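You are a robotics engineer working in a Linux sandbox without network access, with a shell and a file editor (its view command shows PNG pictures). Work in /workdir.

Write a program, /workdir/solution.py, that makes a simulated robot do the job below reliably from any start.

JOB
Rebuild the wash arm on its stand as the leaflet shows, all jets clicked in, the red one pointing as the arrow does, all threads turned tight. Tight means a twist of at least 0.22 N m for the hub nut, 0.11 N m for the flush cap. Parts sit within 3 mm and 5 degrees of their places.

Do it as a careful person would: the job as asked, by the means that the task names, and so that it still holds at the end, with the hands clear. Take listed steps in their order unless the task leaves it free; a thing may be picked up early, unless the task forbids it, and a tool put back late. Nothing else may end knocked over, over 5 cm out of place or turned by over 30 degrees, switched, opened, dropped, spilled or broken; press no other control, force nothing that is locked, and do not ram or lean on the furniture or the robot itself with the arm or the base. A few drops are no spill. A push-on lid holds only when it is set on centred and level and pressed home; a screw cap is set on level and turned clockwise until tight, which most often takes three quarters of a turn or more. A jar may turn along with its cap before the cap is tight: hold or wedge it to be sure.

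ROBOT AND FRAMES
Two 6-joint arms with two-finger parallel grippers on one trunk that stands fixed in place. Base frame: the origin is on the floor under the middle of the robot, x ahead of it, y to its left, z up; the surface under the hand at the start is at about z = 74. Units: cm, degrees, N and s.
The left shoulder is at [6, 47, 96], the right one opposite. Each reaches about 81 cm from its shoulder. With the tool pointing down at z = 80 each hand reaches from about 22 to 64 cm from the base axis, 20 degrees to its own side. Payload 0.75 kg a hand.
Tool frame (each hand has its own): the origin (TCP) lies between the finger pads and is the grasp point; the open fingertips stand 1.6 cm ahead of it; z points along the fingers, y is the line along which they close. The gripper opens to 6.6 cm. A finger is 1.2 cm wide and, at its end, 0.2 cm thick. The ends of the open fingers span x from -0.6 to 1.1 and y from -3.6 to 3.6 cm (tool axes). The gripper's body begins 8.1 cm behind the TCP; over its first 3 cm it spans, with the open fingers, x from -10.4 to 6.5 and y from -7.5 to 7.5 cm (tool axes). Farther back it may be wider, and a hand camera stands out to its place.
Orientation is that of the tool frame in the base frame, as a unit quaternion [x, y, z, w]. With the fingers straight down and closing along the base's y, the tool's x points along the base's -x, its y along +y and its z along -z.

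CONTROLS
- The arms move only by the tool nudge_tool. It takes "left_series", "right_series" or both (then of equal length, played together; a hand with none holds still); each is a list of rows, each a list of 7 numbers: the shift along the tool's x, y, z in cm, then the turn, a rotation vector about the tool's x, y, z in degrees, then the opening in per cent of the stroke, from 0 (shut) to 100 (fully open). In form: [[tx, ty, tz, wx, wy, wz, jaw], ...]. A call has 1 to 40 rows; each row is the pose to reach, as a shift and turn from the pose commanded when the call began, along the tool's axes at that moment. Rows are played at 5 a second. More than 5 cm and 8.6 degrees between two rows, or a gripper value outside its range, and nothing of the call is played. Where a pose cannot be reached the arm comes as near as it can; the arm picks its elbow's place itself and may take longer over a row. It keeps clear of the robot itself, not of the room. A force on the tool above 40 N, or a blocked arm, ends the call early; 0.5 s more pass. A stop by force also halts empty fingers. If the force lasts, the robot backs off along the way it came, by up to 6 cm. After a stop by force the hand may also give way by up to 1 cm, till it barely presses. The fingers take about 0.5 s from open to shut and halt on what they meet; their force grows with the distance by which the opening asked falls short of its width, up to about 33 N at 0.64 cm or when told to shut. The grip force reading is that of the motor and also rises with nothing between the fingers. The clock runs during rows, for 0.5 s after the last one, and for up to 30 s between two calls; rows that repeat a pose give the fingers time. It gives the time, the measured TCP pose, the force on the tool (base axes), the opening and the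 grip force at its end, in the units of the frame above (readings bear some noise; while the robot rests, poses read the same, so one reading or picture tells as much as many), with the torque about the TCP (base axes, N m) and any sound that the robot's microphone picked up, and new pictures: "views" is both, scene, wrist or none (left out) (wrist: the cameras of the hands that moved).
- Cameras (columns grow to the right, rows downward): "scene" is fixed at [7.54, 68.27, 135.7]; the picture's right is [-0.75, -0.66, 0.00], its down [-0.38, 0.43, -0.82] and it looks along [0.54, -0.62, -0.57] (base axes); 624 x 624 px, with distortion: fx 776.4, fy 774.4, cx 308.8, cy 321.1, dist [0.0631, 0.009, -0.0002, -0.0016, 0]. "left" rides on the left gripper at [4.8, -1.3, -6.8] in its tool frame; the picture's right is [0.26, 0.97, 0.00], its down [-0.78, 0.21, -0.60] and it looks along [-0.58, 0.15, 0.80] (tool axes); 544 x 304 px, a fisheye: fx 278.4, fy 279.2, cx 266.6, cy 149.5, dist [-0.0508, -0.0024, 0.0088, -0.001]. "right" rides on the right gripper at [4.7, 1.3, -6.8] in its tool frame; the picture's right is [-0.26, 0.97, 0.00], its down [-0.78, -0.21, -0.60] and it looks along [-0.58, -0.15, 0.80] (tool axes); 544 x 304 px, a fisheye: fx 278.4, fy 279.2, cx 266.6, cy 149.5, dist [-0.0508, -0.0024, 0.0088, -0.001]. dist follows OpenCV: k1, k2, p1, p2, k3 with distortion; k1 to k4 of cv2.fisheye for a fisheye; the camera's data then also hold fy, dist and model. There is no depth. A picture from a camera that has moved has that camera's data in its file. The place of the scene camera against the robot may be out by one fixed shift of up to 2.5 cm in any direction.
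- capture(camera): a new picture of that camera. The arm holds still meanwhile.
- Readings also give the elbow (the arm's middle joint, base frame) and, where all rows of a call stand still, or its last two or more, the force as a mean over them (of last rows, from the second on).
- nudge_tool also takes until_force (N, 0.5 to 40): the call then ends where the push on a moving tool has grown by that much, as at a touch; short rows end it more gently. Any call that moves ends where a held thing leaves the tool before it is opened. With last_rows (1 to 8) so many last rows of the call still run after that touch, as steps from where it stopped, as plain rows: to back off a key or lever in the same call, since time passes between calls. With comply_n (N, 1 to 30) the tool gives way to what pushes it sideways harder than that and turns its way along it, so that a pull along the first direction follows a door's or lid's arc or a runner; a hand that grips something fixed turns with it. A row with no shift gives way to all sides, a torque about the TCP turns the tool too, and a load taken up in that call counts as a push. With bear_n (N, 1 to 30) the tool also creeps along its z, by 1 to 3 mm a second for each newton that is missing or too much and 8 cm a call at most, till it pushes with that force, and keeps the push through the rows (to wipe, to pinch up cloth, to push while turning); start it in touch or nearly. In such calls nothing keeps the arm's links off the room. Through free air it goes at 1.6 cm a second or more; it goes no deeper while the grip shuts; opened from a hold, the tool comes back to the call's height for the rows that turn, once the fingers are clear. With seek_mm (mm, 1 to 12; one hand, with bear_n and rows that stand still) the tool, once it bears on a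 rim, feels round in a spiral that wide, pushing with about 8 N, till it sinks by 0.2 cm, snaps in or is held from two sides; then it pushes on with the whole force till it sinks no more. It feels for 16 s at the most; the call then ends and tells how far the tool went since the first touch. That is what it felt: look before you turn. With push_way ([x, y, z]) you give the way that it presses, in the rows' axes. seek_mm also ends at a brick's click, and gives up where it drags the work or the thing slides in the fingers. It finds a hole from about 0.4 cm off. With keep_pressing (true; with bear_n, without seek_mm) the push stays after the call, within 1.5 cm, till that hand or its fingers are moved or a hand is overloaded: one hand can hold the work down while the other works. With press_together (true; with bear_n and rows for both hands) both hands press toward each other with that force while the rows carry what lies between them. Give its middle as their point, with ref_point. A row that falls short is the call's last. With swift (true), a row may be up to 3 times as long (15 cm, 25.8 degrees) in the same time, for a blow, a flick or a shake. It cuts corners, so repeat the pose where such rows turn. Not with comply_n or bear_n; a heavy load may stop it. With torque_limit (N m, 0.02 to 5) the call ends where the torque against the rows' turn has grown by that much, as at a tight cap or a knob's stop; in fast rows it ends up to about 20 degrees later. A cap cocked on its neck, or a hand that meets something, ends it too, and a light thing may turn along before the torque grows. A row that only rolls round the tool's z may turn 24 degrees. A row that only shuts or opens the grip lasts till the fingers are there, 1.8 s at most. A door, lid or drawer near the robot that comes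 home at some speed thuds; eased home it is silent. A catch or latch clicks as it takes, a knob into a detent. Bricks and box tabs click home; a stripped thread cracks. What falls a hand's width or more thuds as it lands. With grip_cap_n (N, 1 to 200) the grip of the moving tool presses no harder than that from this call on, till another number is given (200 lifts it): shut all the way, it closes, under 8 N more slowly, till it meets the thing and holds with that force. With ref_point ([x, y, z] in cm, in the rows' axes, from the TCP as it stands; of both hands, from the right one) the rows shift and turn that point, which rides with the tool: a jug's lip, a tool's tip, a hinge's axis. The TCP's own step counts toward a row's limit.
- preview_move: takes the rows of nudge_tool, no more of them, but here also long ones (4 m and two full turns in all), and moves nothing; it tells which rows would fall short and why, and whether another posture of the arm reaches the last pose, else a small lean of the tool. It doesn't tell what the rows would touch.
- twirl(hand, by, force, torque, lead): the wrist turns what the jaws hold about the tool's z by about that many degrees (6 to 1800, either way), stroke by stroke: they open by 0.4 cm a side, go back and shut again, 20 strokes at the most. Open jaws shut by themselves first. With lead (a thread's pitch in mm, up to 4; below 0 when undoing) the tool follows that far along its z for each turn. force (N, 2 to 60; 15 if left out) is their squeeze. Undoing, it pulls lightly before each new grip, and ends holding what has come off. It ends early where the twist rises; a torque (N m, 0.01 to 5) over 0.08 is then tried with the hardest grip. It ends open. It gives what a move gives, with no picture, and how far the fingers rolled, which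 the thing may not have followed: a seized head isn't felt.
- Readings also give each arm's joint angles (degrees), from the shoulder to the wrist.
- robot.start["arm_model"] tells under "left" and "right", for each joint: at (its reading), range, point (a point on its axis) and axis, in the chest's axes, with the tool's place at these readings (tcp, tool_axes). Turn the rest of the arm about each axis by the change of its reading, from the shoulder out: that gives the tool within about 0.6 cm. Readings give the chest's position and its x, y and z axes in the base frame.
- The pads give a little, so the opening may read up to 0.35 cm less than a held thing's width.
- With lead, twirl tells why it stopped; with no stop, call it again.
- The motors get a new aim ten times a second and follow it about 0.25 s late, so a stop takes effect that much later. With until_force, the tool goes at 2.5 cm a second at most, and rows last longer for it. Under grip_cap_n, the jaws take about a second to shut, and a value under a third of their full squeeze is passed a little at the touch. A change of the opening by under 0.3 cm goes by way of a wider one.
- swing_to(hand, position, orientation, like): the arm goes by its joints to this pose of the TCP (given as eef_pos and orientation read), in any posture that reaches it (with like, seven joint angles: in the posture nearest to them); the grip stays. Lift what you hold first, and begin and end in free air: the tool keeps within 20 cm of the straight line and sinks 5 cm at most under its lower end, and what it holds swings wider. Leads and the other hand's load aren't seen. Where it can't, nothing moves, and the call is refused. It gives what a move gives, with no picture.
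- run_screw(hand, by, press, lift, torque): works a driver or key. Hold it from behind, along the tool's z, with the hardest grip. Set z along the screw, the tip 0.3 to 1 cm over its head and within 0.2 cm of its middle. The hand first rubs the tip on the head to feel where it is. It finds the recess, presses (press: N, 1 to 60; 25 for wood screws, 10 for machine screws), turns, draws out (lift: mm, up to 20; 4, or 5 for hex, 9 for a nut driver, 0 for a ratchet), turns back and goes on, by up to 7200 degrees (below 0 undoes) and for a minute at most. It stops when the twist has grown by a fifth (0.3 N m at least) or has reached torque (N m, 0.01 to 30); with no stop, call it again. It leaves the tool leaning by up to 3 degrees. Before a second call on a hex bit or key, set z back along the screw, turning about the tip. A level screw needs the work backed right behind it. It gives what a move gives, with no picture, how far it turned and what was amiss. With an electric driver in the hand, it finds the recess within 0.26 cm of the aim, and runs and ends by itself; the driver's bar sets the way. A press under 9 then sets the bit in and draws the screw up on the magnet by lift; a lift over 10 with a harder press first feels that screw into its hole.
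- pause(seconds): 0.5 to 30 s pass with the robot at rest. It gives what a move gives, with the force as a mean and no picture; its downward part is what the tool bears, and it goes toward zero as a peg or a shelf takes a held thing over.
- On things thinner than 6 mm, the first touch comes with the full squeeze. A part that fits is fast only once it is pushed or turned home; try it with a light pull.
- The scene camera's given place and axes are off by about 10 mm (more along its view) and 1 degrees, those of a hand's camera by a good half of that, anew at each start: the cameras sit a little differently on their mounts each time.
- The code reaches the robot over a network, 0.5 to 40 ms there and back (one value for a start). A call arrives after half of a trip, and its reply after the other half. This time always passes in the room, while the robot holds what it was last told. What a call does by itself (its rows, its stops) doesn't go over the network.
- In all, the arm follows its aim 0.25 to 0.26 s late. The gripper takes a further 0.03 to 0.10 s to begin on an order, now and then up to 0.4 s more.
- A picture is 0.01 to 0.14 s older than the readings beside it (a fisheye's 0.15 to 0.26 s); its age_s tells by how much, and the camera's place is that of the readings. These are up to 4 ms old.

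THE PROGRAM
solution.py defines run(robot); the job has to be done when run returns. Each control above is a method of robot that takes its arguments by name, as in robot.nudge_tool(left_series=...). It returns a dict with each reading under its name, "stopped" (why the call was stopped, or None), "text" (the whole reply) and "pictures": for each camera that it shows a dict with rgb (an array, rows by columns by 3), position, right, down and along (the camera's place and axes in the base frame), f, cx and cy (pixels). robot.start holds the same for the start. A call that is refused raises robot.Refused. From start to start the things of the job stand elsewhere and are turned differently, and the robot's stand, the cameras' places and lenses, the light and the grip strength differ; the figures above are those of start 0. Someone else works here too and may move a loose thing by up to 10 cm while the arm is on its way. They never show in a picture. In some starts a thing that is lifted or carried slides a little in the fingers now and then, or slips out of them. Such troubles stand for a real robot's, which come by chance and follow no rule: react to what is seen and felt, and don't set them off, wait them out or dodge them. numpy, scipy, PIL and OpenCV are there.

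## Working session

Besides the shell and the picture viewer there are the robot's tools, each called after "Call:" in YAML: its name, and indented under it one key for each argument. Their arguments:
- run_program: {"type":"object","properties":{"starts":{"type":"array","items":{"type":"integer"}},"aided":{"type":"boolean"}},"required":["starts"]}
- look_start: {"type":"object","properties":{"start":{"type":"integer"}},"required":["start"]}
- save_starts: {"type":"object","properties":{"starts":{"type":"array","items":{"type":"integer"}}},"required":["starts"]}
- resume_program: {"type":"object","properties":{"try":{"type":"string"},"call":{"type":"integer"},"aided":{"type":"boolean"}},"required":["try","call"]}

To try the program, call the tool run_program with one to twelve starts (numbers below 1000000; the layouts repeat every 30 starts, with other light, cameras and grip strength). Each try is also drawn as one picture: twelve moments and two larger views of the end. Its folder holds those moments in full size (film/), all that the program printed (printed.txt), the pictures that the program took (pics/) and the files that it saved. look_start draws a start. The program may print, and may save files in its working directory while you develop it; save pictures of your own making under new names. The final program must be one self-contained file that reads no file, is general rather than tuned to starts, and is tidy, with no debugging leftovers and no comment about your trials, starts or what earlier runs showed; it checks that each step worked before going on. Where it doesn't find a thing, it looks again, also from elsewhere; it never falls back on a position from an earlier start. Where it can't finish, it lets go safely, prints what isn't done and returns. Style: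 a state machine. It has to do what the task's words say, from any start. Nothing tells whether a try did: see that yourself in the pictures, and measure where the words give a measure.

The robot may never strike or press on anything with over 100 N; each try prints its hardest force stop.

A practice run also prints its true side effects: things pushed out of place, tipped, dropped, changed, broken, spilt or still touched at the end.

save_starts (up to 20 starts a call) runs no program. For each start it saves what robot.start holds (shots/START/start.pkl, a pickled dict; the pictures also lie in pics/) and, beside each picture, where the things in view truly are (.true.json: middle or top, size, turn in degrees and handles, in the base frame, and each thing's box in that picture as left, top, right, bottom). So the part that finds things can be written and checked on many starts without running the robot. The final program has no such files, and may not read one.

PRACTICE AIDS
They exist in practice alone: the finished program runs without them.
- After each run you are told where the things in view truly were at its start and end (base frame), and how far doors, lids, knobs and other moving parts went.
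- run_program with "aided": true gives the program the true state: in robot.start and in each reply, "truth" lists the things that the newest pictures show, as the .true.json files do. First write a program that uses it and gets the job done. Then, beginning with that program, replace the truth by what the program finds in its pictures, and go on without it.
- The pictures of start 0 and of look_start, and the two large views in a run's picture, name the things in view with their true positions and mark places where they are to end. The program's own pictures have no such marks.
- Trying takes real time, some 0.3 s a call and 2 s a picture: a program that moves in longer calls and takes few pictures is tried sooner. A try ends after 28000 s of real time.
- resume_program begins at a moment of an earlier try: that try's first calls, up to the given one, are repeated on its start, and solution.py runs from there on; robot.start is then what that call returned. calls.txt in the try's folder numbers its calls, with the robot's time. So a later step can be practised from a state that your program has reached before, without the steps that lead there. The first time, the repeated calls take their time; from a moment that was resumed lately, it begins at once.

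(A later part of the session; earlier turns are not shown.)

```bash
cd /workdir; ls; ls runs; cat runs/007_start6/out.txt | tail -60; cat runs/007_start6/printed.txt | tail -20
```

```text
__pycache__
an1.py
an2.py
an3.py
an4.py
an5.py
arm0.py
cal004.pkl
dev0.py
fing.pkl
kin.py
pics
runs
shots
solution.py
start0
tools.py
v
vis.py
003_start0
004_start0
004_start14
004_start6
005_start6
006_start14
006_start6
007_start6
l settle  4 [ 0.02 -0.01 -0.01] [-0.1 -0.2  0. ] 10.5
l settle  4 [0.02 0.01 0.06] [ 0.2 -0.1 -0.2] 15.1
l settle  3 [ 0.02 -0.   -0.05] [-0.1  0.1 -0.1] 18.5
l settle  3 [-0.01 -0.03  0.06] [-0.  -0.  -0.3] 21.9
l settle  1 [ 0.03 -0.   -0.07] [-0.1 -0.2  0. ] 23.1
l settle  7 [-0.04  0.08 -0.01] [0.2 0.1 0. ] 32.2
l settle  2 [ 0.06 -0.    0.04] [ 0.1 -0.2 -0. ] 39.1
l grip at [41.71  1.86 76.97] off [-0.02  0.11 -0.21 -0.12  0.12  0.03] F [-4.7, 7.3, 0.1] [-0.41, 0.0, -0.03] w 3.99 24.1 None 40.5 []
   truth service stand [41.7, 1.8, 78.7] -68.0 0 in tool [-0.29 -0.03 -1.7 ]
l lift at [41.27  2.33 77.  ] off [ 0.07 -1.9  -0.19 -0.26  0.06 -0.36] F [11.6, -14.9, -14.8] [0.1, 0.1, -0.03] w 3.99 24.1 None 43.4 []
l settle  7 [ 0.2  -0.44  1.72] [-1.3 -1.  -0.1] 52.5
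l lifted at [41.5   2.24 77.28] off [-0.13 -1.54  0.11 -0.    0.03 -0.01] F [15.0, -18.1, -23.7] [0.17, 0.11, -0.01] w 3.99 24.0 None 52.5 []
   truth service stand [41.5, 2.3, 78.9] -68.0 1 in tool [-0.12  0.01 -1.61]
l moved at [40.86  2.24 77.06] off [ 0. -0.  0.  0.  0.  0.] F [-9.6, 10.6, 0.1] [-0.06, -0.37, 0.56] w 3.97 24.1 stopped in row 4 (left hand): the force on the tool passed its limit at 40 N (the readings are from after the stop); the commanded pose is now the measured one 53.8 ['stops so far: 1, the hardest at 40 N', 'stopped in row 4 (left hand): the force on the tool passed its limit at 40 N (the readings are from after the stop); the commanded pose is now the measured one']
Traceback (most recent call last):
  File "solution.py", line 21, in run
    L.move(T+[0,0,2],Rt2,step=1.5,tag='moved'); L.settle(T+[0,0,1],Rt2,tol=.1,ztol=.2); L.cap('moved');L.truth('stand')
                                                ~~~~~~~~^^^^^^^^^^^^^^^^^^^^^^^^^^^^^^
  File "/workdir/arm0.py", line 67, in settle
    else: s.step(qb)
          ~~~~~~^^^^
  File "/workdir/arm0.py", line 54, in step
    d=s.play([push,push,qb+s.centre],tag=tag)
  File "/workdir/arm0.py", line 31, in play
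    q0=s.q; d=s.r.nudge_tool(**{s.side+'_series':rows},**kw); s.cmd=np.array(qs[-1]); s.read(d)
              ~~~~~~~~~~~~~~^^^^^^^^^^^^^^^^^^^^^^^^^^^^^^^^
Refused: row 1 steps farther than a row can; nothing moved
```

```bash
cd /workdir; cat solution.py; cat arm0.py; cat kin.py; cat tools.py
```

```text
import sys; sys.path.insert(0,'/workdir')
from arm0 import *
import io,contextlib,traceback
C=pickle.load(open('/workdir/cal004.pkl','rb'))
def run(robot):
  with open('out.txt','w') as f, contextlib.redirect_stdout(f):
   try:
    L=Arm(robot,'left',C[6,'left']); R=Arm(robot,'right',C[6,'right'])
    R.move([30,-35,98],pose(20))
    rng=np.random.default_rng(0)
    L.move([34,14,86],pose(-50),jaw=90)
    for k in range(6):
        L.settle(np.array([34,14,84])+rng.uniform(-.5,.5,3),pose(-50))
    # stand by the collar
    S=np.array([41.7,1.8,74]); Rt=pose(-68,8); g=S+[0,0,3.0]
    L.move(g-Rt[:,2]*10,Rt); L.cap('stand')
    L.move(g-Rt[:,2]*2,Rt); L.settle(g,Rt,tol=.1,ztol=.2); L.cap('at')
    L.grip(0); L.cap('held'); L.truth('stand'); robot.pause(seconds=1)
    L.move(g+[0,0,2],Rt,tag='lift'); L.settle(g+[0,0,2],Rt,tol=.1,ztol=.2); L.show('lifted'); L.cap('lifted'); L.truth('stand'); L.cap('s',cam='scene')
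    T=np.array([33,-2,77.]); Rt2=pose(-68+35,8)
    L.move(T+[0,0,2],Rt2,step=1.5,tag='moved'); L.settle(T+[0,0,1],Rt2,tol=.1,ztol=.2); L.cap('moved');L.truth('stand')
    L.move(T,Rt2,step=.5); L.settle(T+[0,0,-.1],Rt2,tol=.1,ztol=.1,n=3); L.show('down'); L.grip(85); L.truth('stand')
    L.move(T-Rt2[:,2]*10,Rt2,tag='up'); L.cap('up'); L.truth('stand')
    L.move([25,10,95],pose(-50,-15)); L.cap('edge')
   except Exception: traceback.print_exc(file=f)
   dump()
import numpy as np, pickle
from kin import *
from an2 import truepose
from an1 import mount
np.set_printoptions(precision=2,suppress=True,linewidth=200)
LOG=[]
BAND=np.array([.2,.75,.5,.08,.22,.28]); SAG=np.array([0,.6,-.25,0,.3,0])
def pose(yaw,pitch=0,roll=0): return Rz(yaw)@Ry(-pitch)@Rx(roll)@DOWN
def azim(side,p): return np.degrees(np.arctan2(p[1]-SH[side][1],p[0]-SH[side][0]))
class Arm:
    def __init__(s,robot,side,cal):
        s.r=robot; s.side=side; s.cal=cal; s.read(robot.start); s.cmd=s.q.copy(); s.centre=-SAG.copy(); s.jaw=min(100,s.w/.066)
    def read(s,d):
        s.d=d; s.q=ik(s.side,d[s.side+'_eef_pos'],Rot.from_quat(d[s.side+'_orientation']).as_matrix())
        s.p,s.R=truepose(s.side,s.cal,s.q); s.w=d[s.side+'_gripper_width']
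    def resync(s): s.cmd=s.q-SAG; s.centre=-SAG.copy()
    def joints(s,p,R):
        a,A=np.array(p,float),R
        for _ in range(3):
            q=ik(s.side,a,A)
            if q is None:
                w=a-A[:,2]*L3-SH[s.side]; q=ik(s.side,a-w*(1-60/np.linalg.norm(w)),A); a=fk(s.side,q)[0]
            tp,tR=truepose(s.side,s.cal,q); a=a+(p-tp); A=R@tR.T@A
        q=ik(s.side,a,A); assert q is not None and q[2]>16,(p,q)
        return q
    def play(s,qs,jaw=None,tag='',**kw):
        if jaw is not None: s.jaw=jaw
        cp,cR=fk(s.side,s.cmd); rows=[]
        for q in qs:
            p,R=fk(s.side,q); rows.append([float(x) for x in [*(cR.T@(p-cp)),*lg(cR.T@R),s.jaw]])
        q0=s.q; d=s.r.nudge_tool(**{s.side+'_series':rows},**kw); s.cmd=np.array(qs[-1]); s.read(d)
        LOG.append(dict(side=s.side,d=d,tag=tag,p=s.p,R=s.R,q=s.q,cmd=s.cmd,qs=qs,centre=s.centre.copy()))
        if d['stopped'] or 'bear_n' in kw: s.resync()
        if tag or s.extra(): s.show(tag)
        return d
    def extra(s): return [l for l in s.d['text'].split('\n') if not l.startswith(('left_','right_','time','chest','left joints','right joints'))]
    def show(s,tag):
        d=s.d; print(s.side[0],tag,'at',s.p,'off',s.cmd-s.q-s.centre,'F',d[s.side+'_wrist_force'],d[s.side+'_wrist_torque'],'w',s.w,d[s.side+'_gripper_force'],d['stopped'],d['time'],s.extra())
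    def learn(s,q0,push):
        moved=s.q-q0; off=push-s.q
        s.centre=np.where(abs(moved)>.12,off-np.sign(moved)*BAND,np.clip(s.centre,off-BAND,off+BAND))
    def move(s,p,R=None,jaw=None,step=2.5,**kw):
        R=s.R if R is None else R; p=np.array(p,float); qa=s.q; qb=s.joints(p,R)
        n=int(max(1,np.ceil(np.linalg.norm(p-s.p)/step),np.ceil(abs(qb-qa).max()/6),np.ceil(np.linalg.norm(lg(R@s.R.T))/6)))
        Q=[qa+(qb-qa)*k/n for k in range(1,n+1)]
        Q=[s.joints(s.p+(p-s.p)*(k+1)/n,truepose(s.side,s.cal,q)[1]) for k,q in enumerate(Q)]
        C=[]; prev=qa
        for q in Q: C.append(q+s.centre+BAND*np.clip((q-prev)/.15,-1,1)); prev=q
        C+=[C[-1],C[-1],qb+s.centre]
        while len(C)>40: s.play(C[:30],jaw); C=C[30:]
        return s.play(C,jaw,**kw)
    def step(s,qb,tag=''):
        q0=s.q; e=qb-q0; push=qb+s.centre+BAND*np.clip(e/.06,-1,1)
        d=s.play([push,push,qb+s.centre],tag=tag)
        err=qb-s.q
        s.centre=s.centre+np.where(abs(e)>.06,np.clip(err,-.4,.4)*.6,0)
        return d
    def settle(s,p,R,tol=.04,ztol=.1,n=8,tag=''):
        p=np.array(p,float); qb=s.joints(p,R)
        for k in range(n):
            e=p-s.p
            if np.hypot(*e[:2])<tol and abs(e[2])<ztol and np.linalg.norm(lg(R@s.R.T))<.8: break
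            if np.hypot(*e[:2])<.2 and abs(e[2])<ztol:
                J=jac(s.side,s.q)[:,3:]*np.pi/180; w=np.r_[1,1,0,0,0,10]
                dq=np.linalg.lstsq(J*w[:,None],np.r_[e,np.radians(lg(R@s.R.T))]*w,rcond=None)[0]
                s.step(s.q+np.r_[0,0,0,dq])
            else: s.step(qb)
        print(s.side[0],'settle',tag,k,p-s.p,lg(R@s.R.T).round(1),s.d['time'])
    def grip(s,jaw,n=3,tag='grip',**kw): return s.play([s.cmd]*n,jaw,tag=tag,**kw)
    def cap(s,tag='',cam=None):
        d=s.r.capture(camera=cam or s.side); LOG.append(dict(side=s.side,d=d,tag=tag,pic=cam or s.side,p=s.p,R=s.R,w=s.w,last=s.d)); return d
    def truth(s,name):
        for t in s.d.get('truth',[]):
            if name in t['name']: print('   truth',t['name'],t['centre'],t['yaw'],t['tilt'],'in tool',s.R.T@(t['centre']-s.p))
def dump(): pickle.dump(LOG,open('log.pkl','wb'))
import numpy as np
from scipy.spatial.transform import Rotation as Rot
DOWN=np.array([[-1,0,0],[0,1,0],[0,0,-1.]])
def Rz(a): return Rot.from_euler('z',a,degrees=True).as_matrix()
def Ry(a): return Rot.from_euler('y',a,degrees=True).as_matrix()
def Rx(a): return Rot.from_euler('x',a,degrees=True).as_matrix()
def rv(v): return Rot.from_rotvec(v,degrees=True).as_matrix()
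def lg(R): return Rot.from_matrix(R).as_rotvec(degrees=True)
SH={'left':np.array([6,47,96.]),'right':np.array([6,-47,96.])}
A0=np.degrees(np.arctan2(5.955,30)); L1=np.hypot(30,5.955); L2=30.; L3=19.97
# canonical joints: az, shoulder, elbow, roll, pitch, spin (deg); zero = all links up
def fk(side,q,full=False):
    p=SH[side].copy(); P=[];A=[]
    R=Rz(q[0]);P.append(p.copy());A.append(R[:,2])
    R=R@Ry(q[1]);P.append(p.copy());A.append(R[:,1]); p=p+R@np.array([5.955,0,30])
    R=R@Ry(q[2]);P.append(p.copy());A.append(R[:,1]); p=p+R[:,2]*L2
    R=R@Rz(q[3]);P.append(p.copy());A.append(R[:,2])
    R=R@Ry(q[4]);P.append(p.copy());A.append(R[:,1])
    R=R@Rz(q[5]);P.append(p.copy());A.append(R[:,2]); p=p+R[:,2]*L3
    if full: return p,R,np.array(P),np.array(A)
    return p,R
def jac(side,q):
    p,R,P,A=fk(side,q,True)
    return np.vstack([np.cross(A,p-P).T,A.T])
def ik(side,p,R):
    w=np.array(p)-R[:,2]*L3-SH[side]
    az=np.degrees(np.arctan2(w[1],w[0])); r=np.hypot(w[0],w[1]); d=np.linalg.norm(w)
    c=(d*d-L1*L1-L2*L2)/(2*L1*L2)
    if c>1: return None
    e=np.degrees(np.arccos(c))
    a=np.degrees(np.arctan2(r,w[2])-np.arctan2(L2*np.sin(np.radians(e)),L1+L2*c))
    q1=a-A0;q2=e+A0
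    M=(Rz(az)@Ry(q1+q2)).T@R
    q3,q4,q5=Rot.from_matrix(M).as_euler('ZYZ',degrees=True)
    return np.array([az,q1,q2,q3,q4,q5])
def canon(side,j):
    j=np.array(j,float)[[0,1,3,4,5,6]]
    return j*(np.array([-1,1,1,-1,1,-1]) if side=='left' else 1)
import pickle, json, numpy as np, cv2
from PIL import Image
def start(n): return pickle.load(open(f'/workdir/shots/{n}/start.pkl','rb'))
def truth(n):
    out={}
    L=[]
    for c in ('scene','left','right'):
        for t in json.load(open(f'/workdir/shots/{n}/pics/000_{c}.true.json'))['things']:
            k=(t['name'],tuple(t['centre']))
            if k not in out: out[k]=t
    return list(out.values())
def save(name,img,s=1,interp=cv2.INTER_CUBIC):
    if s!=1: img=cv2.resize(img,None,fx=s,fy=s,interpolation=interp)
    Image.fromarray(img).save('/workdir/v/'+name+'.png')
def grid(ims,nc):
    h=max(i.shape[0] for i in ims); w=max(i.shape[1] for i in ims)
    nr=(len(ims)+nc-1)//nc
    G=np.zeros((nr*h,nc*w,3),np.uint8)
    for k,i in enumerate(ims):
        G[k//nc*h:k//nc*h+i.shape[0],k%nc*w:k%nc*w+i.shape[1]]=i
    return G
K=(278.4,279.2,266.6,149.5); DK=(-0.0508,-0.0024,0.0088,-0.001)
def proj(X):
    X=np.asarray(X,float); r=np.hypot(X[...,0],X[...,1])+1e-12; t=np.arctan2(r,X[...,2]); t2=t*t
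    s=t*(1+t2*(DK[0]+t2*(DK[1]+t2*(DK[2]+t2*DK[3]))))/r
    return np.stack([K[0]*s*X[...,0]+K[2],K[1]*s*X[...,1]+K[3]],-1)
def unproj(u):
    u=np.asarray(u,float); x=(u[...,0]-K[2])/K[0]; y=(u[...,1]-K[3])/K[1]; d=np.hypot(x,y)+1e-12; t=d.copy()
    for _ in range(8):
        t2=t*t; t=d/(1+t2*(DK[0]+t2*(DK[1]+t2*(DK[2]+t2*DK[3]))))
    s=np.sin(t)/d
    return np.stack([x*s,y*s,np.cos(t)],-1)
def campose(p): return np.array(p['position']),np.array([p['right'],p['down'],p['along']]).T
```

```bash
cd /workdir; cat an1.py; cat an2.py; cat vis.py; cat an3.py; ls runs/007_start6 runs/007_start6/pics; cat shots/6/pics/000_scene.true.json | head -c 3000
```

```text
from tools import *; from kin import *
from scipy.optimize import least_squares
np.set_printoptions(precision=2,suppress=True,linewidth=200)
def blobs(rgb):
    f=cv2.GaussianBlur(rgb.astype(np.float32),(0,0),0.7); r,g,b=f[...,0],f[...,1],f[...,2]
    M={'spray jet':(b-r>0.55*b)&(b>45),'drive jet':(r-g>0.5*r)&(r>50)&(g-b<0.2*r),'hub nut':(r-b>0.55*r)&(g>0.55*r)&(r>50),'thrust washer':(r-b>0.55*r)&(g>0.5*r)&(r>30),'flush cap':(f.max(2)<62)&(f.max(2)-f.min(2)<12)}
    out={}
    for k,m in M.items():
        m=m.astype(np.uint8); cs,_=cv2.findContours(m,cv2.RETR_EXTERNAL,cv2.CHAIN_APPROX_NONE); out[k]=[]
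        for c in cs:
            h=cv2.convexHull(c); mo=cv2.moments(h)
            x,y,w,hh=cv2.boundingRect(c)
            if mo['m00']>25 and mo['m00']<2500 and x>0 and y>0 and x+w<544 and y+hh<304: out[k].append((mo['m10']/mo['m00'],mo['m01']/mo['m00'],mo['m00']))
    return out
def mount(side):
    s=1 if side=='right' else -1
    R=np.array([[-0.2555*s,-0.776,-0.5767],[0.9668,-0.205*s,-0.1523*s],[0,-0.5965,0.8026]]); u,_,v=np.linalg.svd(R)
    return np.array([4.79,1.25*s,-6.79]),u@v
def gather(n,side):
    L=pickle.load(open(f'runs/004_start{n}/log.pkl','rb')); T=truth(n); D=[]
    for l in L:
        if l['tag']!='cal' or l['side']!=side: continue
        p=l['d']['pictures'][side]; c,R=campose(p); B=blobs(p['rgb']); X=[];U=[]
        fm=cv2.dilate(((p['rgb'].max(2)<45)).astype(np.uint8),np.ones((5,5)))
        n_,lab,st,_=cv2.connectedComponentsWithStats(fm); fm=np.isin(lab,[i for i in range(1,n_) if st[i,4]>4000])
        dist=cv2.distanceTransform((~fm).astype(np.uint8),cv2.DIST_L2,3)
        for t in T:
            if t['name'] not in B or not B[t['name']] or t['tilt']>30: continue
            P=np.array(t['centre'])+([0,0,0.15] if 'jet' in t['name'] else 0)
            u=proj(R.T@(P-c)); b=np.array(B[t['name']]); dd=np.hypot(*(b[:,:2]-u).T); k=dd.argmin()
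            if dd[k]<24 and dist[int(b[k,1]),int(b[k,0])]>np.sqrt(b[k,2])*.7: X.append(P);U.append(b[k,:2])
        mp,mR=mount(side); tR=R@mR.T; tp=c-tR@mp
        D.append(dict(X=np.array(X).reshape(-1,3),U=np.array(U).reshape(-1,2),q=ik(side,tp,tR),p=tp,R=tR,qc=ik(side,l['cp'],l['cR'])))
    return D
def grav(side,q):
    p,R,P,A=fk(side,q,True)
    C=[(P[1]+P[2])/2,(P[2]+P[4])/2,P[4]+R[:,2]*7]; m=[0.8,0.7,0.9]; tau=np.zeros(6)
    for c,mm,last in zip(C,m,(1,2,5)):
        for j in range(last+1): tau[j]+=np.cross(c-P[j],[0,0,-9.8*mm])@A[j]/100
    return tau
if __name__=='__main__':
  for n in (0,6,14):
    for side in ('left','right'):
        D=gather(n,side); mp,mR=mount(side)
        for d in D: d['g']=grav(side,d['q'])
        def model(x,d):
            p,R=fk(side,d['q']+x[:6]+x[12:18]*d['g']); 
            p=SH[side]+rv(x[18:21])@(p-SH[side])+x[21:24]; R=rv(x[18:21])@R
            return p,R
        for name,sig in (('off',[2]*6+[.5]*3+[.6]*3+[1e-4]*12),('off+g',[2]*6+[.5]*3+[.6]*3+[.3,.3,.3,2,2,2]+[1e-4]*6),('all',[2]*6+[.5]*3+[.6]*3+[.3,.3,.3,2,2,2]+[.5]*6)):
            sig=np.array(sig)
            def res(z):
                x=z*sig; r=[]
                for d in D:
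                    p,R=model(x,d); c=p+R@(mp+x[6:9]); Rc=R@rv(x[9:12])@mR
                    r.append((proj((d['X']-c)@Rc)-d['U']).ravel())
                return np.r_[np.concatenate(r),z]
            o=least_squares(res,np.zeros(24),loss='soft_l1'); x=o.x*sig; r=o.fun[:-24]
            print(n,side,name,len(r)//2,'med',np.median(abs(r)).round(2),'q',x[:6],'cam',x[6:12],'g',x[12:18],'b',x[18:])
        e=np.array([np.r_[model(x,d)[0]-d['p'],lg(model(x,d)[1]@d['R'].T)] for d in D]); print('  err mean',e.mean(0),'sd',e.std(0))
from an1 import *
import sys
def calib(n,side):
    D=gather(n,side); mp,mR=mount(side)
    for d in D: d['g']=grav(side,d['q'])
    sig=np.array([1,1,1,2,2,3]+[.6]*3+[.4]*3+[.01,.05,.1,.5,.5,.01]+[.3,.3,.3,.4,.4,.4])
    def res(z):
        x=z*sig; r=[]
        for d in D:
            p,R=truepose(side,x,d['q']); c=p+R@(mp+x[6:9]); Rc=R@rv(x[9:12])@mR
            r.append((proj((d['X']-c)@Rc)-d['U']).ravel()/0.5)
        return np.r_[np.concatenate(r),z]
    return least_squares(res,np.zeros(24),loss='soft_l1').x*sig
def truepose(side,x,q):
    p,R=fk(side,q+x[:6]+x[12:18]*grav(side,q))
    return SH[side]+rv(x[18:21])@(p-SH[side])+x[21:24],rv(x[18:21])@R
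def truecam(side,x,pic):
    c,R=campose(pic); mp,mR=mount(side); tR=R@mR.T; u,_,v=np.linalg.svd(tR); tR=u@v; q=ik(side,c-tR@mp,tR)
    p,R=truepose(side,x,q); return p+R@(mp+x[6:9]),R@rv(x[9:12])@mR
def search(img,u,n,reach,pol=None):
    offs=np.arange(-reach-1,reach+1.01,.5)
    S=(u[:,None]+offs[None,:,None]*n[:,None]).astype(np.float32)
    v=cv2.remap(img,S[...,0],S[...,1],cv2.INTER_CUBIC,borderMode=cv2.BORDER_REPLICATE)
    d=v[:,2:]-v[:,:-2]; offs=offs[1:-1]
    s=np.linalg.norm(d,axis=-1) if d.ndim==3 else np.maximum(pol*d,0)
    w=s*np.exp(-.5*(offs/reach)**2); k=np.clip(w.argmax(1),1,len(offs)-2); i=np.arange(len(u))
    a,b,c=s[i,k-1],s[i,k],s[i,k+1]; den=np.minimum(a-2*b+c,-1e-6)
    return offs[k]+.5*np.clip(.5*(a-c)/den,-1,1),b*(b>=np.maximum(a,c))
if __name__=='__main__':
    C={(n,s):calib(n,s) for n in (0,6,14) for s in ('left','right')}
    pickle.dump(C,open('cal004.pkl','wb'))
    for k,x in C.items(): print(k,x[6:12])
    # finger model: per finger xa,xb,zt,y0,t,kfar,knear,kyout,kxout,kyin
    def lines(f,s,w):
        xa,xb,zt,y0,t,kf,kn,ky,kx,ki=f; y=s*(w/2+y0)
        h=np.linspace(0.25,2.6,10)[:,None]; e=np.linspace(.2,.8,5)[:,None]
        A=np.array([xa,y,zt]);B=np.array([xb,y,zt])
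        df=np.array([-kf,s*ki,-1]);do=np.array([kx,s*ky,-1]);dn=np.array([kn,s*ki,-1])
        return [(B+h*df,df),(A+[0,s*t,0]+h*do,do),(A+e*(B-A),B-A),(A+h*dn,dn)]
    V=[]
    for ci,(n,s) in enumerate(C):
        for l in pickle.load(open(f'runs/004_start{n}/log.pkl','rb')):
            if l['tag']=='jaw' and l['side']==s and l['last'][s+'_gripper_width']>2:
                im=l['d']['pictures'][s]['rgb']; V.append((ci,s,l['last'][s+'_gripper_width'],im,np.sqrt(im.astype(np.float32).mean(2))))
    X=list(C.values())
    def pts(z,v):
        ci,s,w,_,_=v; mp,mR=mount(s); m=X[ci][6:12]+z[20+ci*6:26+ci*6]; c=mp+m[:3]; R=rv(m[3:])@mR; U=[];N=[]
        for k,sg in enumerate((-1,1)):
            f=z[k*10:k*10+10]; mid=proj((np.array([.3,sg*(w/2+.5),0.2])-c)@R)
            for j,(P,d) in enumerate(lines(f,sg,w)[:3]):
                u=proj((P-c)@R); t=proj((P+d*.01-c)@R)-u; nn=np.c_[t[:,1],-t[:,0]]; nn/=np.linalg.norm(nn,axis=1)[:,None]
                nn*=np.sign(((u-mid)*nn).sum()); 
                if j!=1 and sg*c[1]>w/2-.9: u=u*np.nan
                U.append(u);N.append(nn)
        return np.vstack(U),np.vstack(N)
    z=np.r_[[.7,-.5,1.6,0,.2,.2,.2,.45,.3,0]*2,np.zeros(36)]; z0=z.copy()
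    sg=np.r_[[.5,.5,.3,.3,.1,.3,.3,.3,.3,.1]*2,[.15,.15,.25,.3,.3,.3]*6]
    for reach in (20,14,10,6,4,2,2):
        M=[]
        for v in V:
            u,nn=pts(z,v); good=np.isfinite(u[:,0]); o,s=search(v[4],np.nan_to_num(u),nn,reach,1); good&=s>.5
            M.append((np.nan_to_num(u)+o[:,None]*nn,nn,good))
        def res(z): return np.r_[np.concatenate([np.nan_to_num(((pts(z,v)[0]-m[0])*m[1]).sum(1))[m[2]] for v,m in zip(V,M)])/max(.5,reach/5),(z-z0)/sg]
        o=least_squares(res,z,loss='soft_l1',max_nfev=6); z=o.x; print(reach,np.median(abs(o.fun))*max(.5,reach/5),z[:10],z[10:20])
    print(z[20:].reshape(6,6)); pickle.dump(z,open('fing.pkl','wb'))
import numpy as np, cv2
from tools import proj, unproj
class Lathe:
    """Solid of revolution; profile (r,z) runs counter-clockwise round the cross-section."""
    def __init__(s, profile, at=(0,0,0), axes=None, n=32, crease=0.5):
        s.rz=np.array(profile,float); s.at=np.array(at,float); s.axes=np.eye(3) if axes is None else axes; s.n=n; s.crease=crease
        d=np.roll(s.rz,-1,0)-s.rz; s.len=np.linalg.norm(d,axis=1); s.nrm=np.c_[d[:,1],-d[:,0]]/s.len[:,None]
        s.z0=s.rz[:,1].min()-.1; s.cell=.02
        m=np.zeros((int((s.rz[:,1].max()-s.z0)/s.cell)+8,2*int(s.rz[:,0].max()/s.cell)+17),np.uint8); s.mid=m.shape[1]//2
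        for sg in (1,-1): cv2.fillPoly(m,[np.round(np.c_[s.mid+sg*s.rz[:,0]/s.cell,(s.rz[:,1]-s.z0)/s.cell]).astype(np.int32)],1)
        s.section=cv2.erode(m,np.ones((5,5),np.uint8))[:,s.mid:]>0
    def inside(s,X):
        X=(X-s.at)@s.axes; h,w=s.section.shape
        return s.section[np.clip(((X[...,2]-s.z0)/s.cell+.5).astype(int),0,h-1),np.minimum((np.hypot(X[...,0],X[...,1])/s.cell+.5).astype(int),w-1)]
    def contour(s,eye):
        e=(eye-s.at)@s.axes; rho=np.hypot(e[0],e[1])+1e-9; pe=np.arctan2(e[1],e[0]); out=[]
        a=pe+(np.arange(s.n)+.5)*2*np.pi/s.n; er=np.c_[np.cos(a),np.sin(a),0*a]; et=np.c_[-np.sin(a),np.cos(a),0*a]; ez=np.array([0,0,1.])
        for i,(r,z) in enumerate(s.rz):
            if r>0:
                P=er*r+ez*z; n1=er*s.nrm[i-1,0]+ez*s.nrm[i-1,1]; n2=er*s.nrm[i,0]+ez*s.nrm[i,1]
                f1=((e-P)*n1).sum(1)>0; f2=((e-P)*n2).sum(1)>0
                out.append((P,et,n1+n2,np.where(f1^f2,1.,np.where(f1&f2,s.crease*(s.nrm[i-1]@s.nrm[i]<.8),0))))
            r2,z2=s.rz[(i+1)%len(s.rz)]; nr,nz=s.nrm[i]
            if r>0 and r2>0:
                c=(r-nz*(e[2]-z)/max(nr,1e-6))/rho; k=6; t=(np.arange(k)[:,None]+.5)/k
                for sg in (1,-1):
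                    b=pe+sg*np.arccos(np.clip(c,-1,1)); u=np.array([np.cos(b),np.sin(b),0]); T=u*(r2-r)+ez*(z2-z)
                    out.append((u*r+ez*z+t*T,np.tile(T/s.len[i],(k,1)),np.tile(u*nr+ez*nz,(k,1)),np.full(k,float(nr>.1 and abs(c)<1 and s.len[i]>.25))))
        P,T,O,W=[np.concatenate(x) for x in zip(*out)]
        return P@s.axes.T+s.at,T@s.axes.T,O@s.axes.T,W
class Block:
    def __init__(s,lo,hi,n=(12,6,4),crease=.5): s.lo=np.minimum(lo,hi).astype(float); s.hi=np.maximum(lo,hi).astype(float); s.n=n; s.crease=crease
    def inside(s,X): return ((X>s.lo+.04)&(X<s.hi-.04)).all(-1)
    def contour(s,eye):
        out=[]; I=np.eye(3)
        for a in range(3):
            b,c=(a+1)%3,(a+2)%3; k=s.n[a]
            for sb in (-1,1):
                for sc in (-1,1):
                    P=np.zeros((k,3)); P[:,a]=s.lo[a]+(np.arange(k)+.5)/k*(s.hi[a]-s.lo[a]); P[:,b]=(s.hi if sb>0 else s.lo)[b]; P[:,c]=(s.hi if sc>0 else s.lo)[c]
                    f1=sb*(eye[b]-P[0,b])>0; f2=sc*(eye[c]-P[0,c])>0
                    out.append((P,np.tile(I[a],(k,1)),np.tile(sb*I[b]+sc*I[c],(k,1)),np.full(k,1. if f1!=f2 else s.crease*f1)))
        return [np.concatenate(x) for x in zip(*out)]
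class Ring:
    def __init__(s,at,r,n=20): s.at=np.array(at,float); s.r=r; s.n=n
    def inside(s,X): return np.zeros(X.shape[:-1],bool)
    def contour(s,eye):
        a=np.arange(s.n)*2*np.pi/s.n; er=np.c_[np.cos(a),np.sin(a),0*a]
        return s.at+er*s.r,np.c_[-np.sin(a),np.cos(a),0*a],er,np.full(s.n,float(eye[2]>s.at[2]))
STEPS=np.r_[np.arange(.06,1,.12),np.arange(1,8,.35)]
def contour(model,eye,occl=True):
    P,T,O,W=[np.concatenate(x) for x in zip(*[m.contour(eye) for m in model])]
    if occl:
        k=np.flatnonzero(W>0); v=eye-P[k]; v/=np.linalg.norm(v,axis=1)[:,None]; X=P[k,None]+STEPS[None,:,None]*v[:,None]
        hid=np.zeros(len(k),bool)
        for m in model: hid|=m.inside(X).any(1)
        W[k[hid]]=0
    return P,T,O,W
def image_contour(c,Rc,p,R,P,T,O):
    f=lambda X: proj((X@R.T+p-c)@Rc)
    u=f(P); t=f(P+.01*T)-u; n=np.c_[t[:,1],-t[:,0]]; n/=np.linalg.norm(n,axis=1)[:,None]+1e-12
    n*=np.where(((f(P+.01*O)-u)*n).sum(1)<0,-1,1)[:,None]
    return u,n
from an2 import *; from vis import *
C=pickle.load(open('cal004.pkl','rb'))
L=[l for l in pickle.load(open('runs/005_start6/log.pkl','rb')) if 'pic' in l]
def view(l,n=6):
    s=l['pic']; pic=l['d']['pictures'][s]; c,R=truecam(s,C[n,s],pic); rgb=pic['rgb']
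    fm=cv2.morphologyEx((rgb.max(2)<62).astype(np.uint8),cv2.MORPH_OPEN,np.ones((3,3))); fm&=(np.ptp(rgb,axis=2)<14)
    n_,lab,st,_=cv2.connectedComponentsWithStats(fm); fm=np.isin(lab,[i for i in range(1,n_) if st[i,4]>6000]); fm=cv2.dilate(fm.astype(np.uint8),np.ones((9,9)))
    return dict(c=c,R=R,rgb=rgb,img=np.sqrt(rgb.astype(np.float32)),fm=fm)
V=[view(l) for l in L]
def draw(v,model,p,R,s=4,half=60):
    P,T,O,W=contour(model,(v['c']-p)@R); u,n=image_contour(v['c'],v['R'],p,R,P,T,O)
    im=cv2.resize((255*(v['rgb']/255.)**.7).astype(np.uint8),None,fx=s,fy=s,interpolation=cv2.INTER_CUBIC)
    for a,w in zip(u,W):
        if w>0: cv2.circle(im,tuple(np.round(((a+.5)*s-.5)*8).astype(int)),9,(255,0,255) if w==1 else (0,255,255),-1,cv2.LINE_AA,3)
    if half is None: return im
    m=u[W>0].mean(0); im=cv2.copyMakeBorder(im,*[half*s]*4,cv2.BORDER_CONSTANT); x,y=(m*s).astype(int)
    return im[max(y,0):y+2*half*s,max(x,0):x+2*half*s]
def fitdims(make,d0,ds,inst,reaches=(5,4,3,2,1.5,1.5),ps=.12):
    # inst: (view,p,yaw,group)
    G=sorted({i[3] for i in inst}); nd=len(d0); d0=np.array(d0,float)
    sig=np.r_[ds,[.1,.1,.03,3]*len(G),[ps,ps,ps,.2,.2,.2]*len(inst)]; z=np.zeros(len(sig))
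    def state(z):
        x=z*sig; out=[]
        for k,(v,p,yaw,g) in enumerate(inst):
            a=x[nd+4*G.index(g):][:4]; b=x[nd+4*len(G)+6*k:][:6]
            out.append((np.array(p)+a[:3]+b[:3],rv(b[3:])@Rz(yaw+a[3])))
        return make(*(d0+x[:nd])),out
    def cont(z,occl):
        m,S=state(z); o=[]
        for (v,*_),(p,R) in zip(inst,S):
            P,T,O,W=contour(m,(v['c']-p)@R,occl); o.append((*image_contour(v['c'],v['R'],p,R,P,T,O),W))
        return o
    for reach in reaches:
        M=[]
        for (v,*_),(u,n,W) in zip(inst,cont(z,True)):
            o,s=search(v['img'],u,n,reach); ui=np.round(u).astype(int); ins=(ui>2).all(1)&(ui<[541,301]).all(1); ui[~ins]=0
            w=W*ins*(v['fm'][ui[:,1],ui[:,0]]==0)*np.minimum(s/1.5,1)*(s>.35); M.append((u+o[:,None]*n,n,w))
        f=lambda z: np.r_[np.concatenate([(((c[0]-m[0])*m[1]).sum(1)*m[2])[m[2]>0] for c,m in zip(cont(z,False),M)])/max(.5,reach/3),z]
        o=least_squares(f,z,loss='cauchy',max_nfev=3,diff_step=None); z=o.x
    print('dims',d0+(z*sig)[:nd],'pose',(z*sig)[nd:nd+4*len(G)],'med',np.median(abs(o.fun))*.5)
    return state(z)
if __name__=='__main__':
    ims=[]
    def go(make,d0,ds,inst,half=50):
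        m,S=fitdims(make,d0,ds,inst)
        for (v,*_),(p,R) in list(zip(inst,S))[:2]: ims.append(cv2.resize(draw(v,m,p,R,half=half),(400,400)))
    jet=lambda rs,z1,r,z2,rt,h:[Lathe([(0,0),(rs-.08,0),(rs,.1),(rs,z1),(r,z1),(r,z2),(rt,h),(0,h)],crease=0)]
    go(jet,[.4,.7,.8,2.1,.4,2.9],[.1,.2,.05,.2,.1,.05],[(V[20],[35.4,-25,74],0,0),(V[18],[35.4,-25,74],0,0),(V[20],[41.3,-17.8,74],0,1),(V[18],[41.3,-17.8,74],0,1)],30)
    red=lambda rs,z1,r,z2,rt,h,nz,na,nl,nr:[Lathe([(0,0),(rs-.08,0),(rs,.1),(rs,z1),(r,z1),(r,z2),(rt,h),(0,h)],crease=0),Lathe([(0,0),(nr,0),(nr,nl),(0,nl)],at=(0,0,nz),axes=Rz(-90)@Ry(90-na),n=16)]
    for yaw in (-128+180,):
      go(red,[.39,.86,.78,2.5,.45,2.8,2.1,20,1.6,.3],[.1,.2,.05,.2,.1,.2,.3,10,.2,.05],[(V[20],[36.3,-14.9,74],yaw,0),(V[19],[36.3,-14.9,74],yaw,0)],30)
    go(lambda r,z,rt,h:[Lathe([(0,0),(r,0),(r,z),(rt,h),(0,h)],crease=0)],[1.3,1.8,1.2,2.2],[.1,.2,.1,.1],[(V[21],[58.6,-16.9,74],0,0),(V[16],[58.6,-16.9,74],0,0),(V[21],[59.2,-24.6,74.8],0,1),(V[15],[58.6,-16.9,74],0,0)])
    go(lambda r,z,rt,h:[Lathe([(0,0),(r,0),(r,z),(rt,h),(0,h)],crease=0)],[1.6,1.6,1.5,2.0],[.1,.2,.1,.1],[(V[1],[60.3,15.1,74],0,0),(V[0],[60.3,15.1,74],0,0),(V[5],[60.3,15.1,74],0,0),(V[15],[60.3,15.1,74],0,0)])
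    go(lambda r,ri,h:[Lathe([(ri,0),(r,0),(r,h),(ri,h)])],[1.5,.55,.8],[.1,.1,.05],[(V[0],[54.5,16.4,74],0,0),(V[5],[54.5,16.4,74],0,0),(V[4],[54.5,16.4,74],0,0),(V[15],[54.5,16.4,74],0,0)])
    go(lambda r,ri,z,rs,h:[Lathe([(ri,0),(r,0),(r,z),(rs,z),(rs,h-.15),(rs-.12,h),(ri,h)])],[1.5,.55,.8,.8,3.0],[.1,.1,.2,.1,.1],[(V[3],[59.8,1.2,74],0,0),(V[2],[59.8,1.2,74],0,0),(V[16],[59.8,1.2,74],0,0),(V[17],[59.8,1.2,74],0,0)])
    save('a',grid(ims,4))
runs/007_start6:
calls.txt
film
film.png
log.pkl
out.txt
pics
printed.txt
solution.py

runs/007_start6/pics:
000_left.json
000_left.png
000_right.json
000_right.png
000_scene.json
000_scene.png
033_left.json
033_left.png
037_left.json
037_left.png
040_left.json
040_left.png
053_left.json
053_left.png
054_scene.json
054_scene.png
{"time_s": 0.0, "things": [{"name": "service stand", "centre": [41.7, 1.8, 78.7], "size": [22.0, 9.0, 9.4], "yaw": -68.0, "tilt": 0, "foot_top_z": [74.0, 83.4], "box": [375, 311, 460, 466]}, {"name": "bearing bush", "centre": [59.8, 1.2, 75.5], "size": [3.2, 3.0, 3.0], "yaw": 66.0, "tilt": 0, "foot_top_z": [74.0, 77.0], "box": [280, 323, 304, 352]}, {"name": "wash arm", "centre": [57.3, 30.5, 77.1], "size": [32.0, 4.4, 3.4], "yaw": 4.0, "tilt": 0, "foot_top_z": [75.4, 78.8], "box": [17, 427, 312, 579]}, {"name": "thrust washer", "centre": [54.5, 16.4, 74.4], "size": [3.1, 2.9, 0.8], "yaw": -32.0, "tilt": 0, "foot_top_z": [74.0, 74.8], "box": [248, 418, 275, 442]}, {"name": "hub nut", "centre": [60.3, 15.1, 75.0], "size": [3.4, 3.2, 2.1], "yaw": 169.0, "tilt": 0, "foot_top_z": [74.0, 76.1], "box": [210, 386, 240, 418]}, {"name": "flush cap", "centre": [58.6, -16.9, 75.1], "size": [2.7, 2.6, 2.3], "yaw": 116.0, "tilt": 0, "foot_top_z": [74.0, 76.3], "box": [354, 263, 373, 285]}, {"name": "flush cap", "centre":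 [59.2, -24.6, 75.9], "size": [2.7, 2.6, 2.3], "yaw": 24.0, "tilt": 0, "foot_top_z": [74.8, 77.1], "box": [374, 233, 392, 255]}, {"name": "spray jet", "centre": [59.6, -9.6, 75.4], "size": [1.6, 1.6, 2.9], "yaw": -51.0, "tilt": 0, "foot_top_z": [74.0, 76.9], "box": [328, 284, 339, 304]}, {"name": "spray jet", "centre": [35.4, -25.0, 75.4], "size": [1.6, 1.6, 2.9], "yaw": 13.0, "tilt": 0, "foot_top_z": [74.0, 76.9], "box": [533, 279, 547, 299]}, {"name": "spray jet", "centre": [41.3, -17.8, 75.4], "size": [1.6, 1.6, 2.9], "yaw": -81.0, "tilt": 0, "foot_top_z": [74.0, 76.9], "box": [474, 293, 487, 313]}, {"name": "spray jet", "centre": [57.8, -43.2, 75.4], "size": [1.6, 1.6, 2.9], "yaw": 117.0, "tilt": 0, "foot_top_z": [74.0, 76.9], "box": [433, 190, 443, 207]}, {"name": "spray jet", "centre": [64.8, 5.3, 75.4], "size": [1.6, 1.6, 2.9], "yaw": 16.0, "tilt": 0, "foot_top_z": [74.0, 76.9], "box": [234, 330, 248, 351]}, {"name": "drive jet", "centre": [36.3, -14.9, 75.4], "size": [1.6, 2.5, 2.9], "yaw": -128.0, "tilt": 0, "foot_top_z": [74.0, 76.9], "box": [501, 315, 519, 333]}, {"name": "jet board", "centre": [52.0, -31.0, 74.9], "size": [18.0, 21.0, 1.9], "yaw": -90.0, "tilt": 0, "foot_top_z": [74.0, 75.9], "box": [358, 205, 525, 294]}, {"name": "arm board", "centre": [56.7, 33.6, 74.7], "size": [18.0, 33.0, 1.4], "yaw": -92.0, "tilt": 0, "foot_top_z": [74.0, 75.4], "box": [-19, 415, 335, 647]}]}
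```

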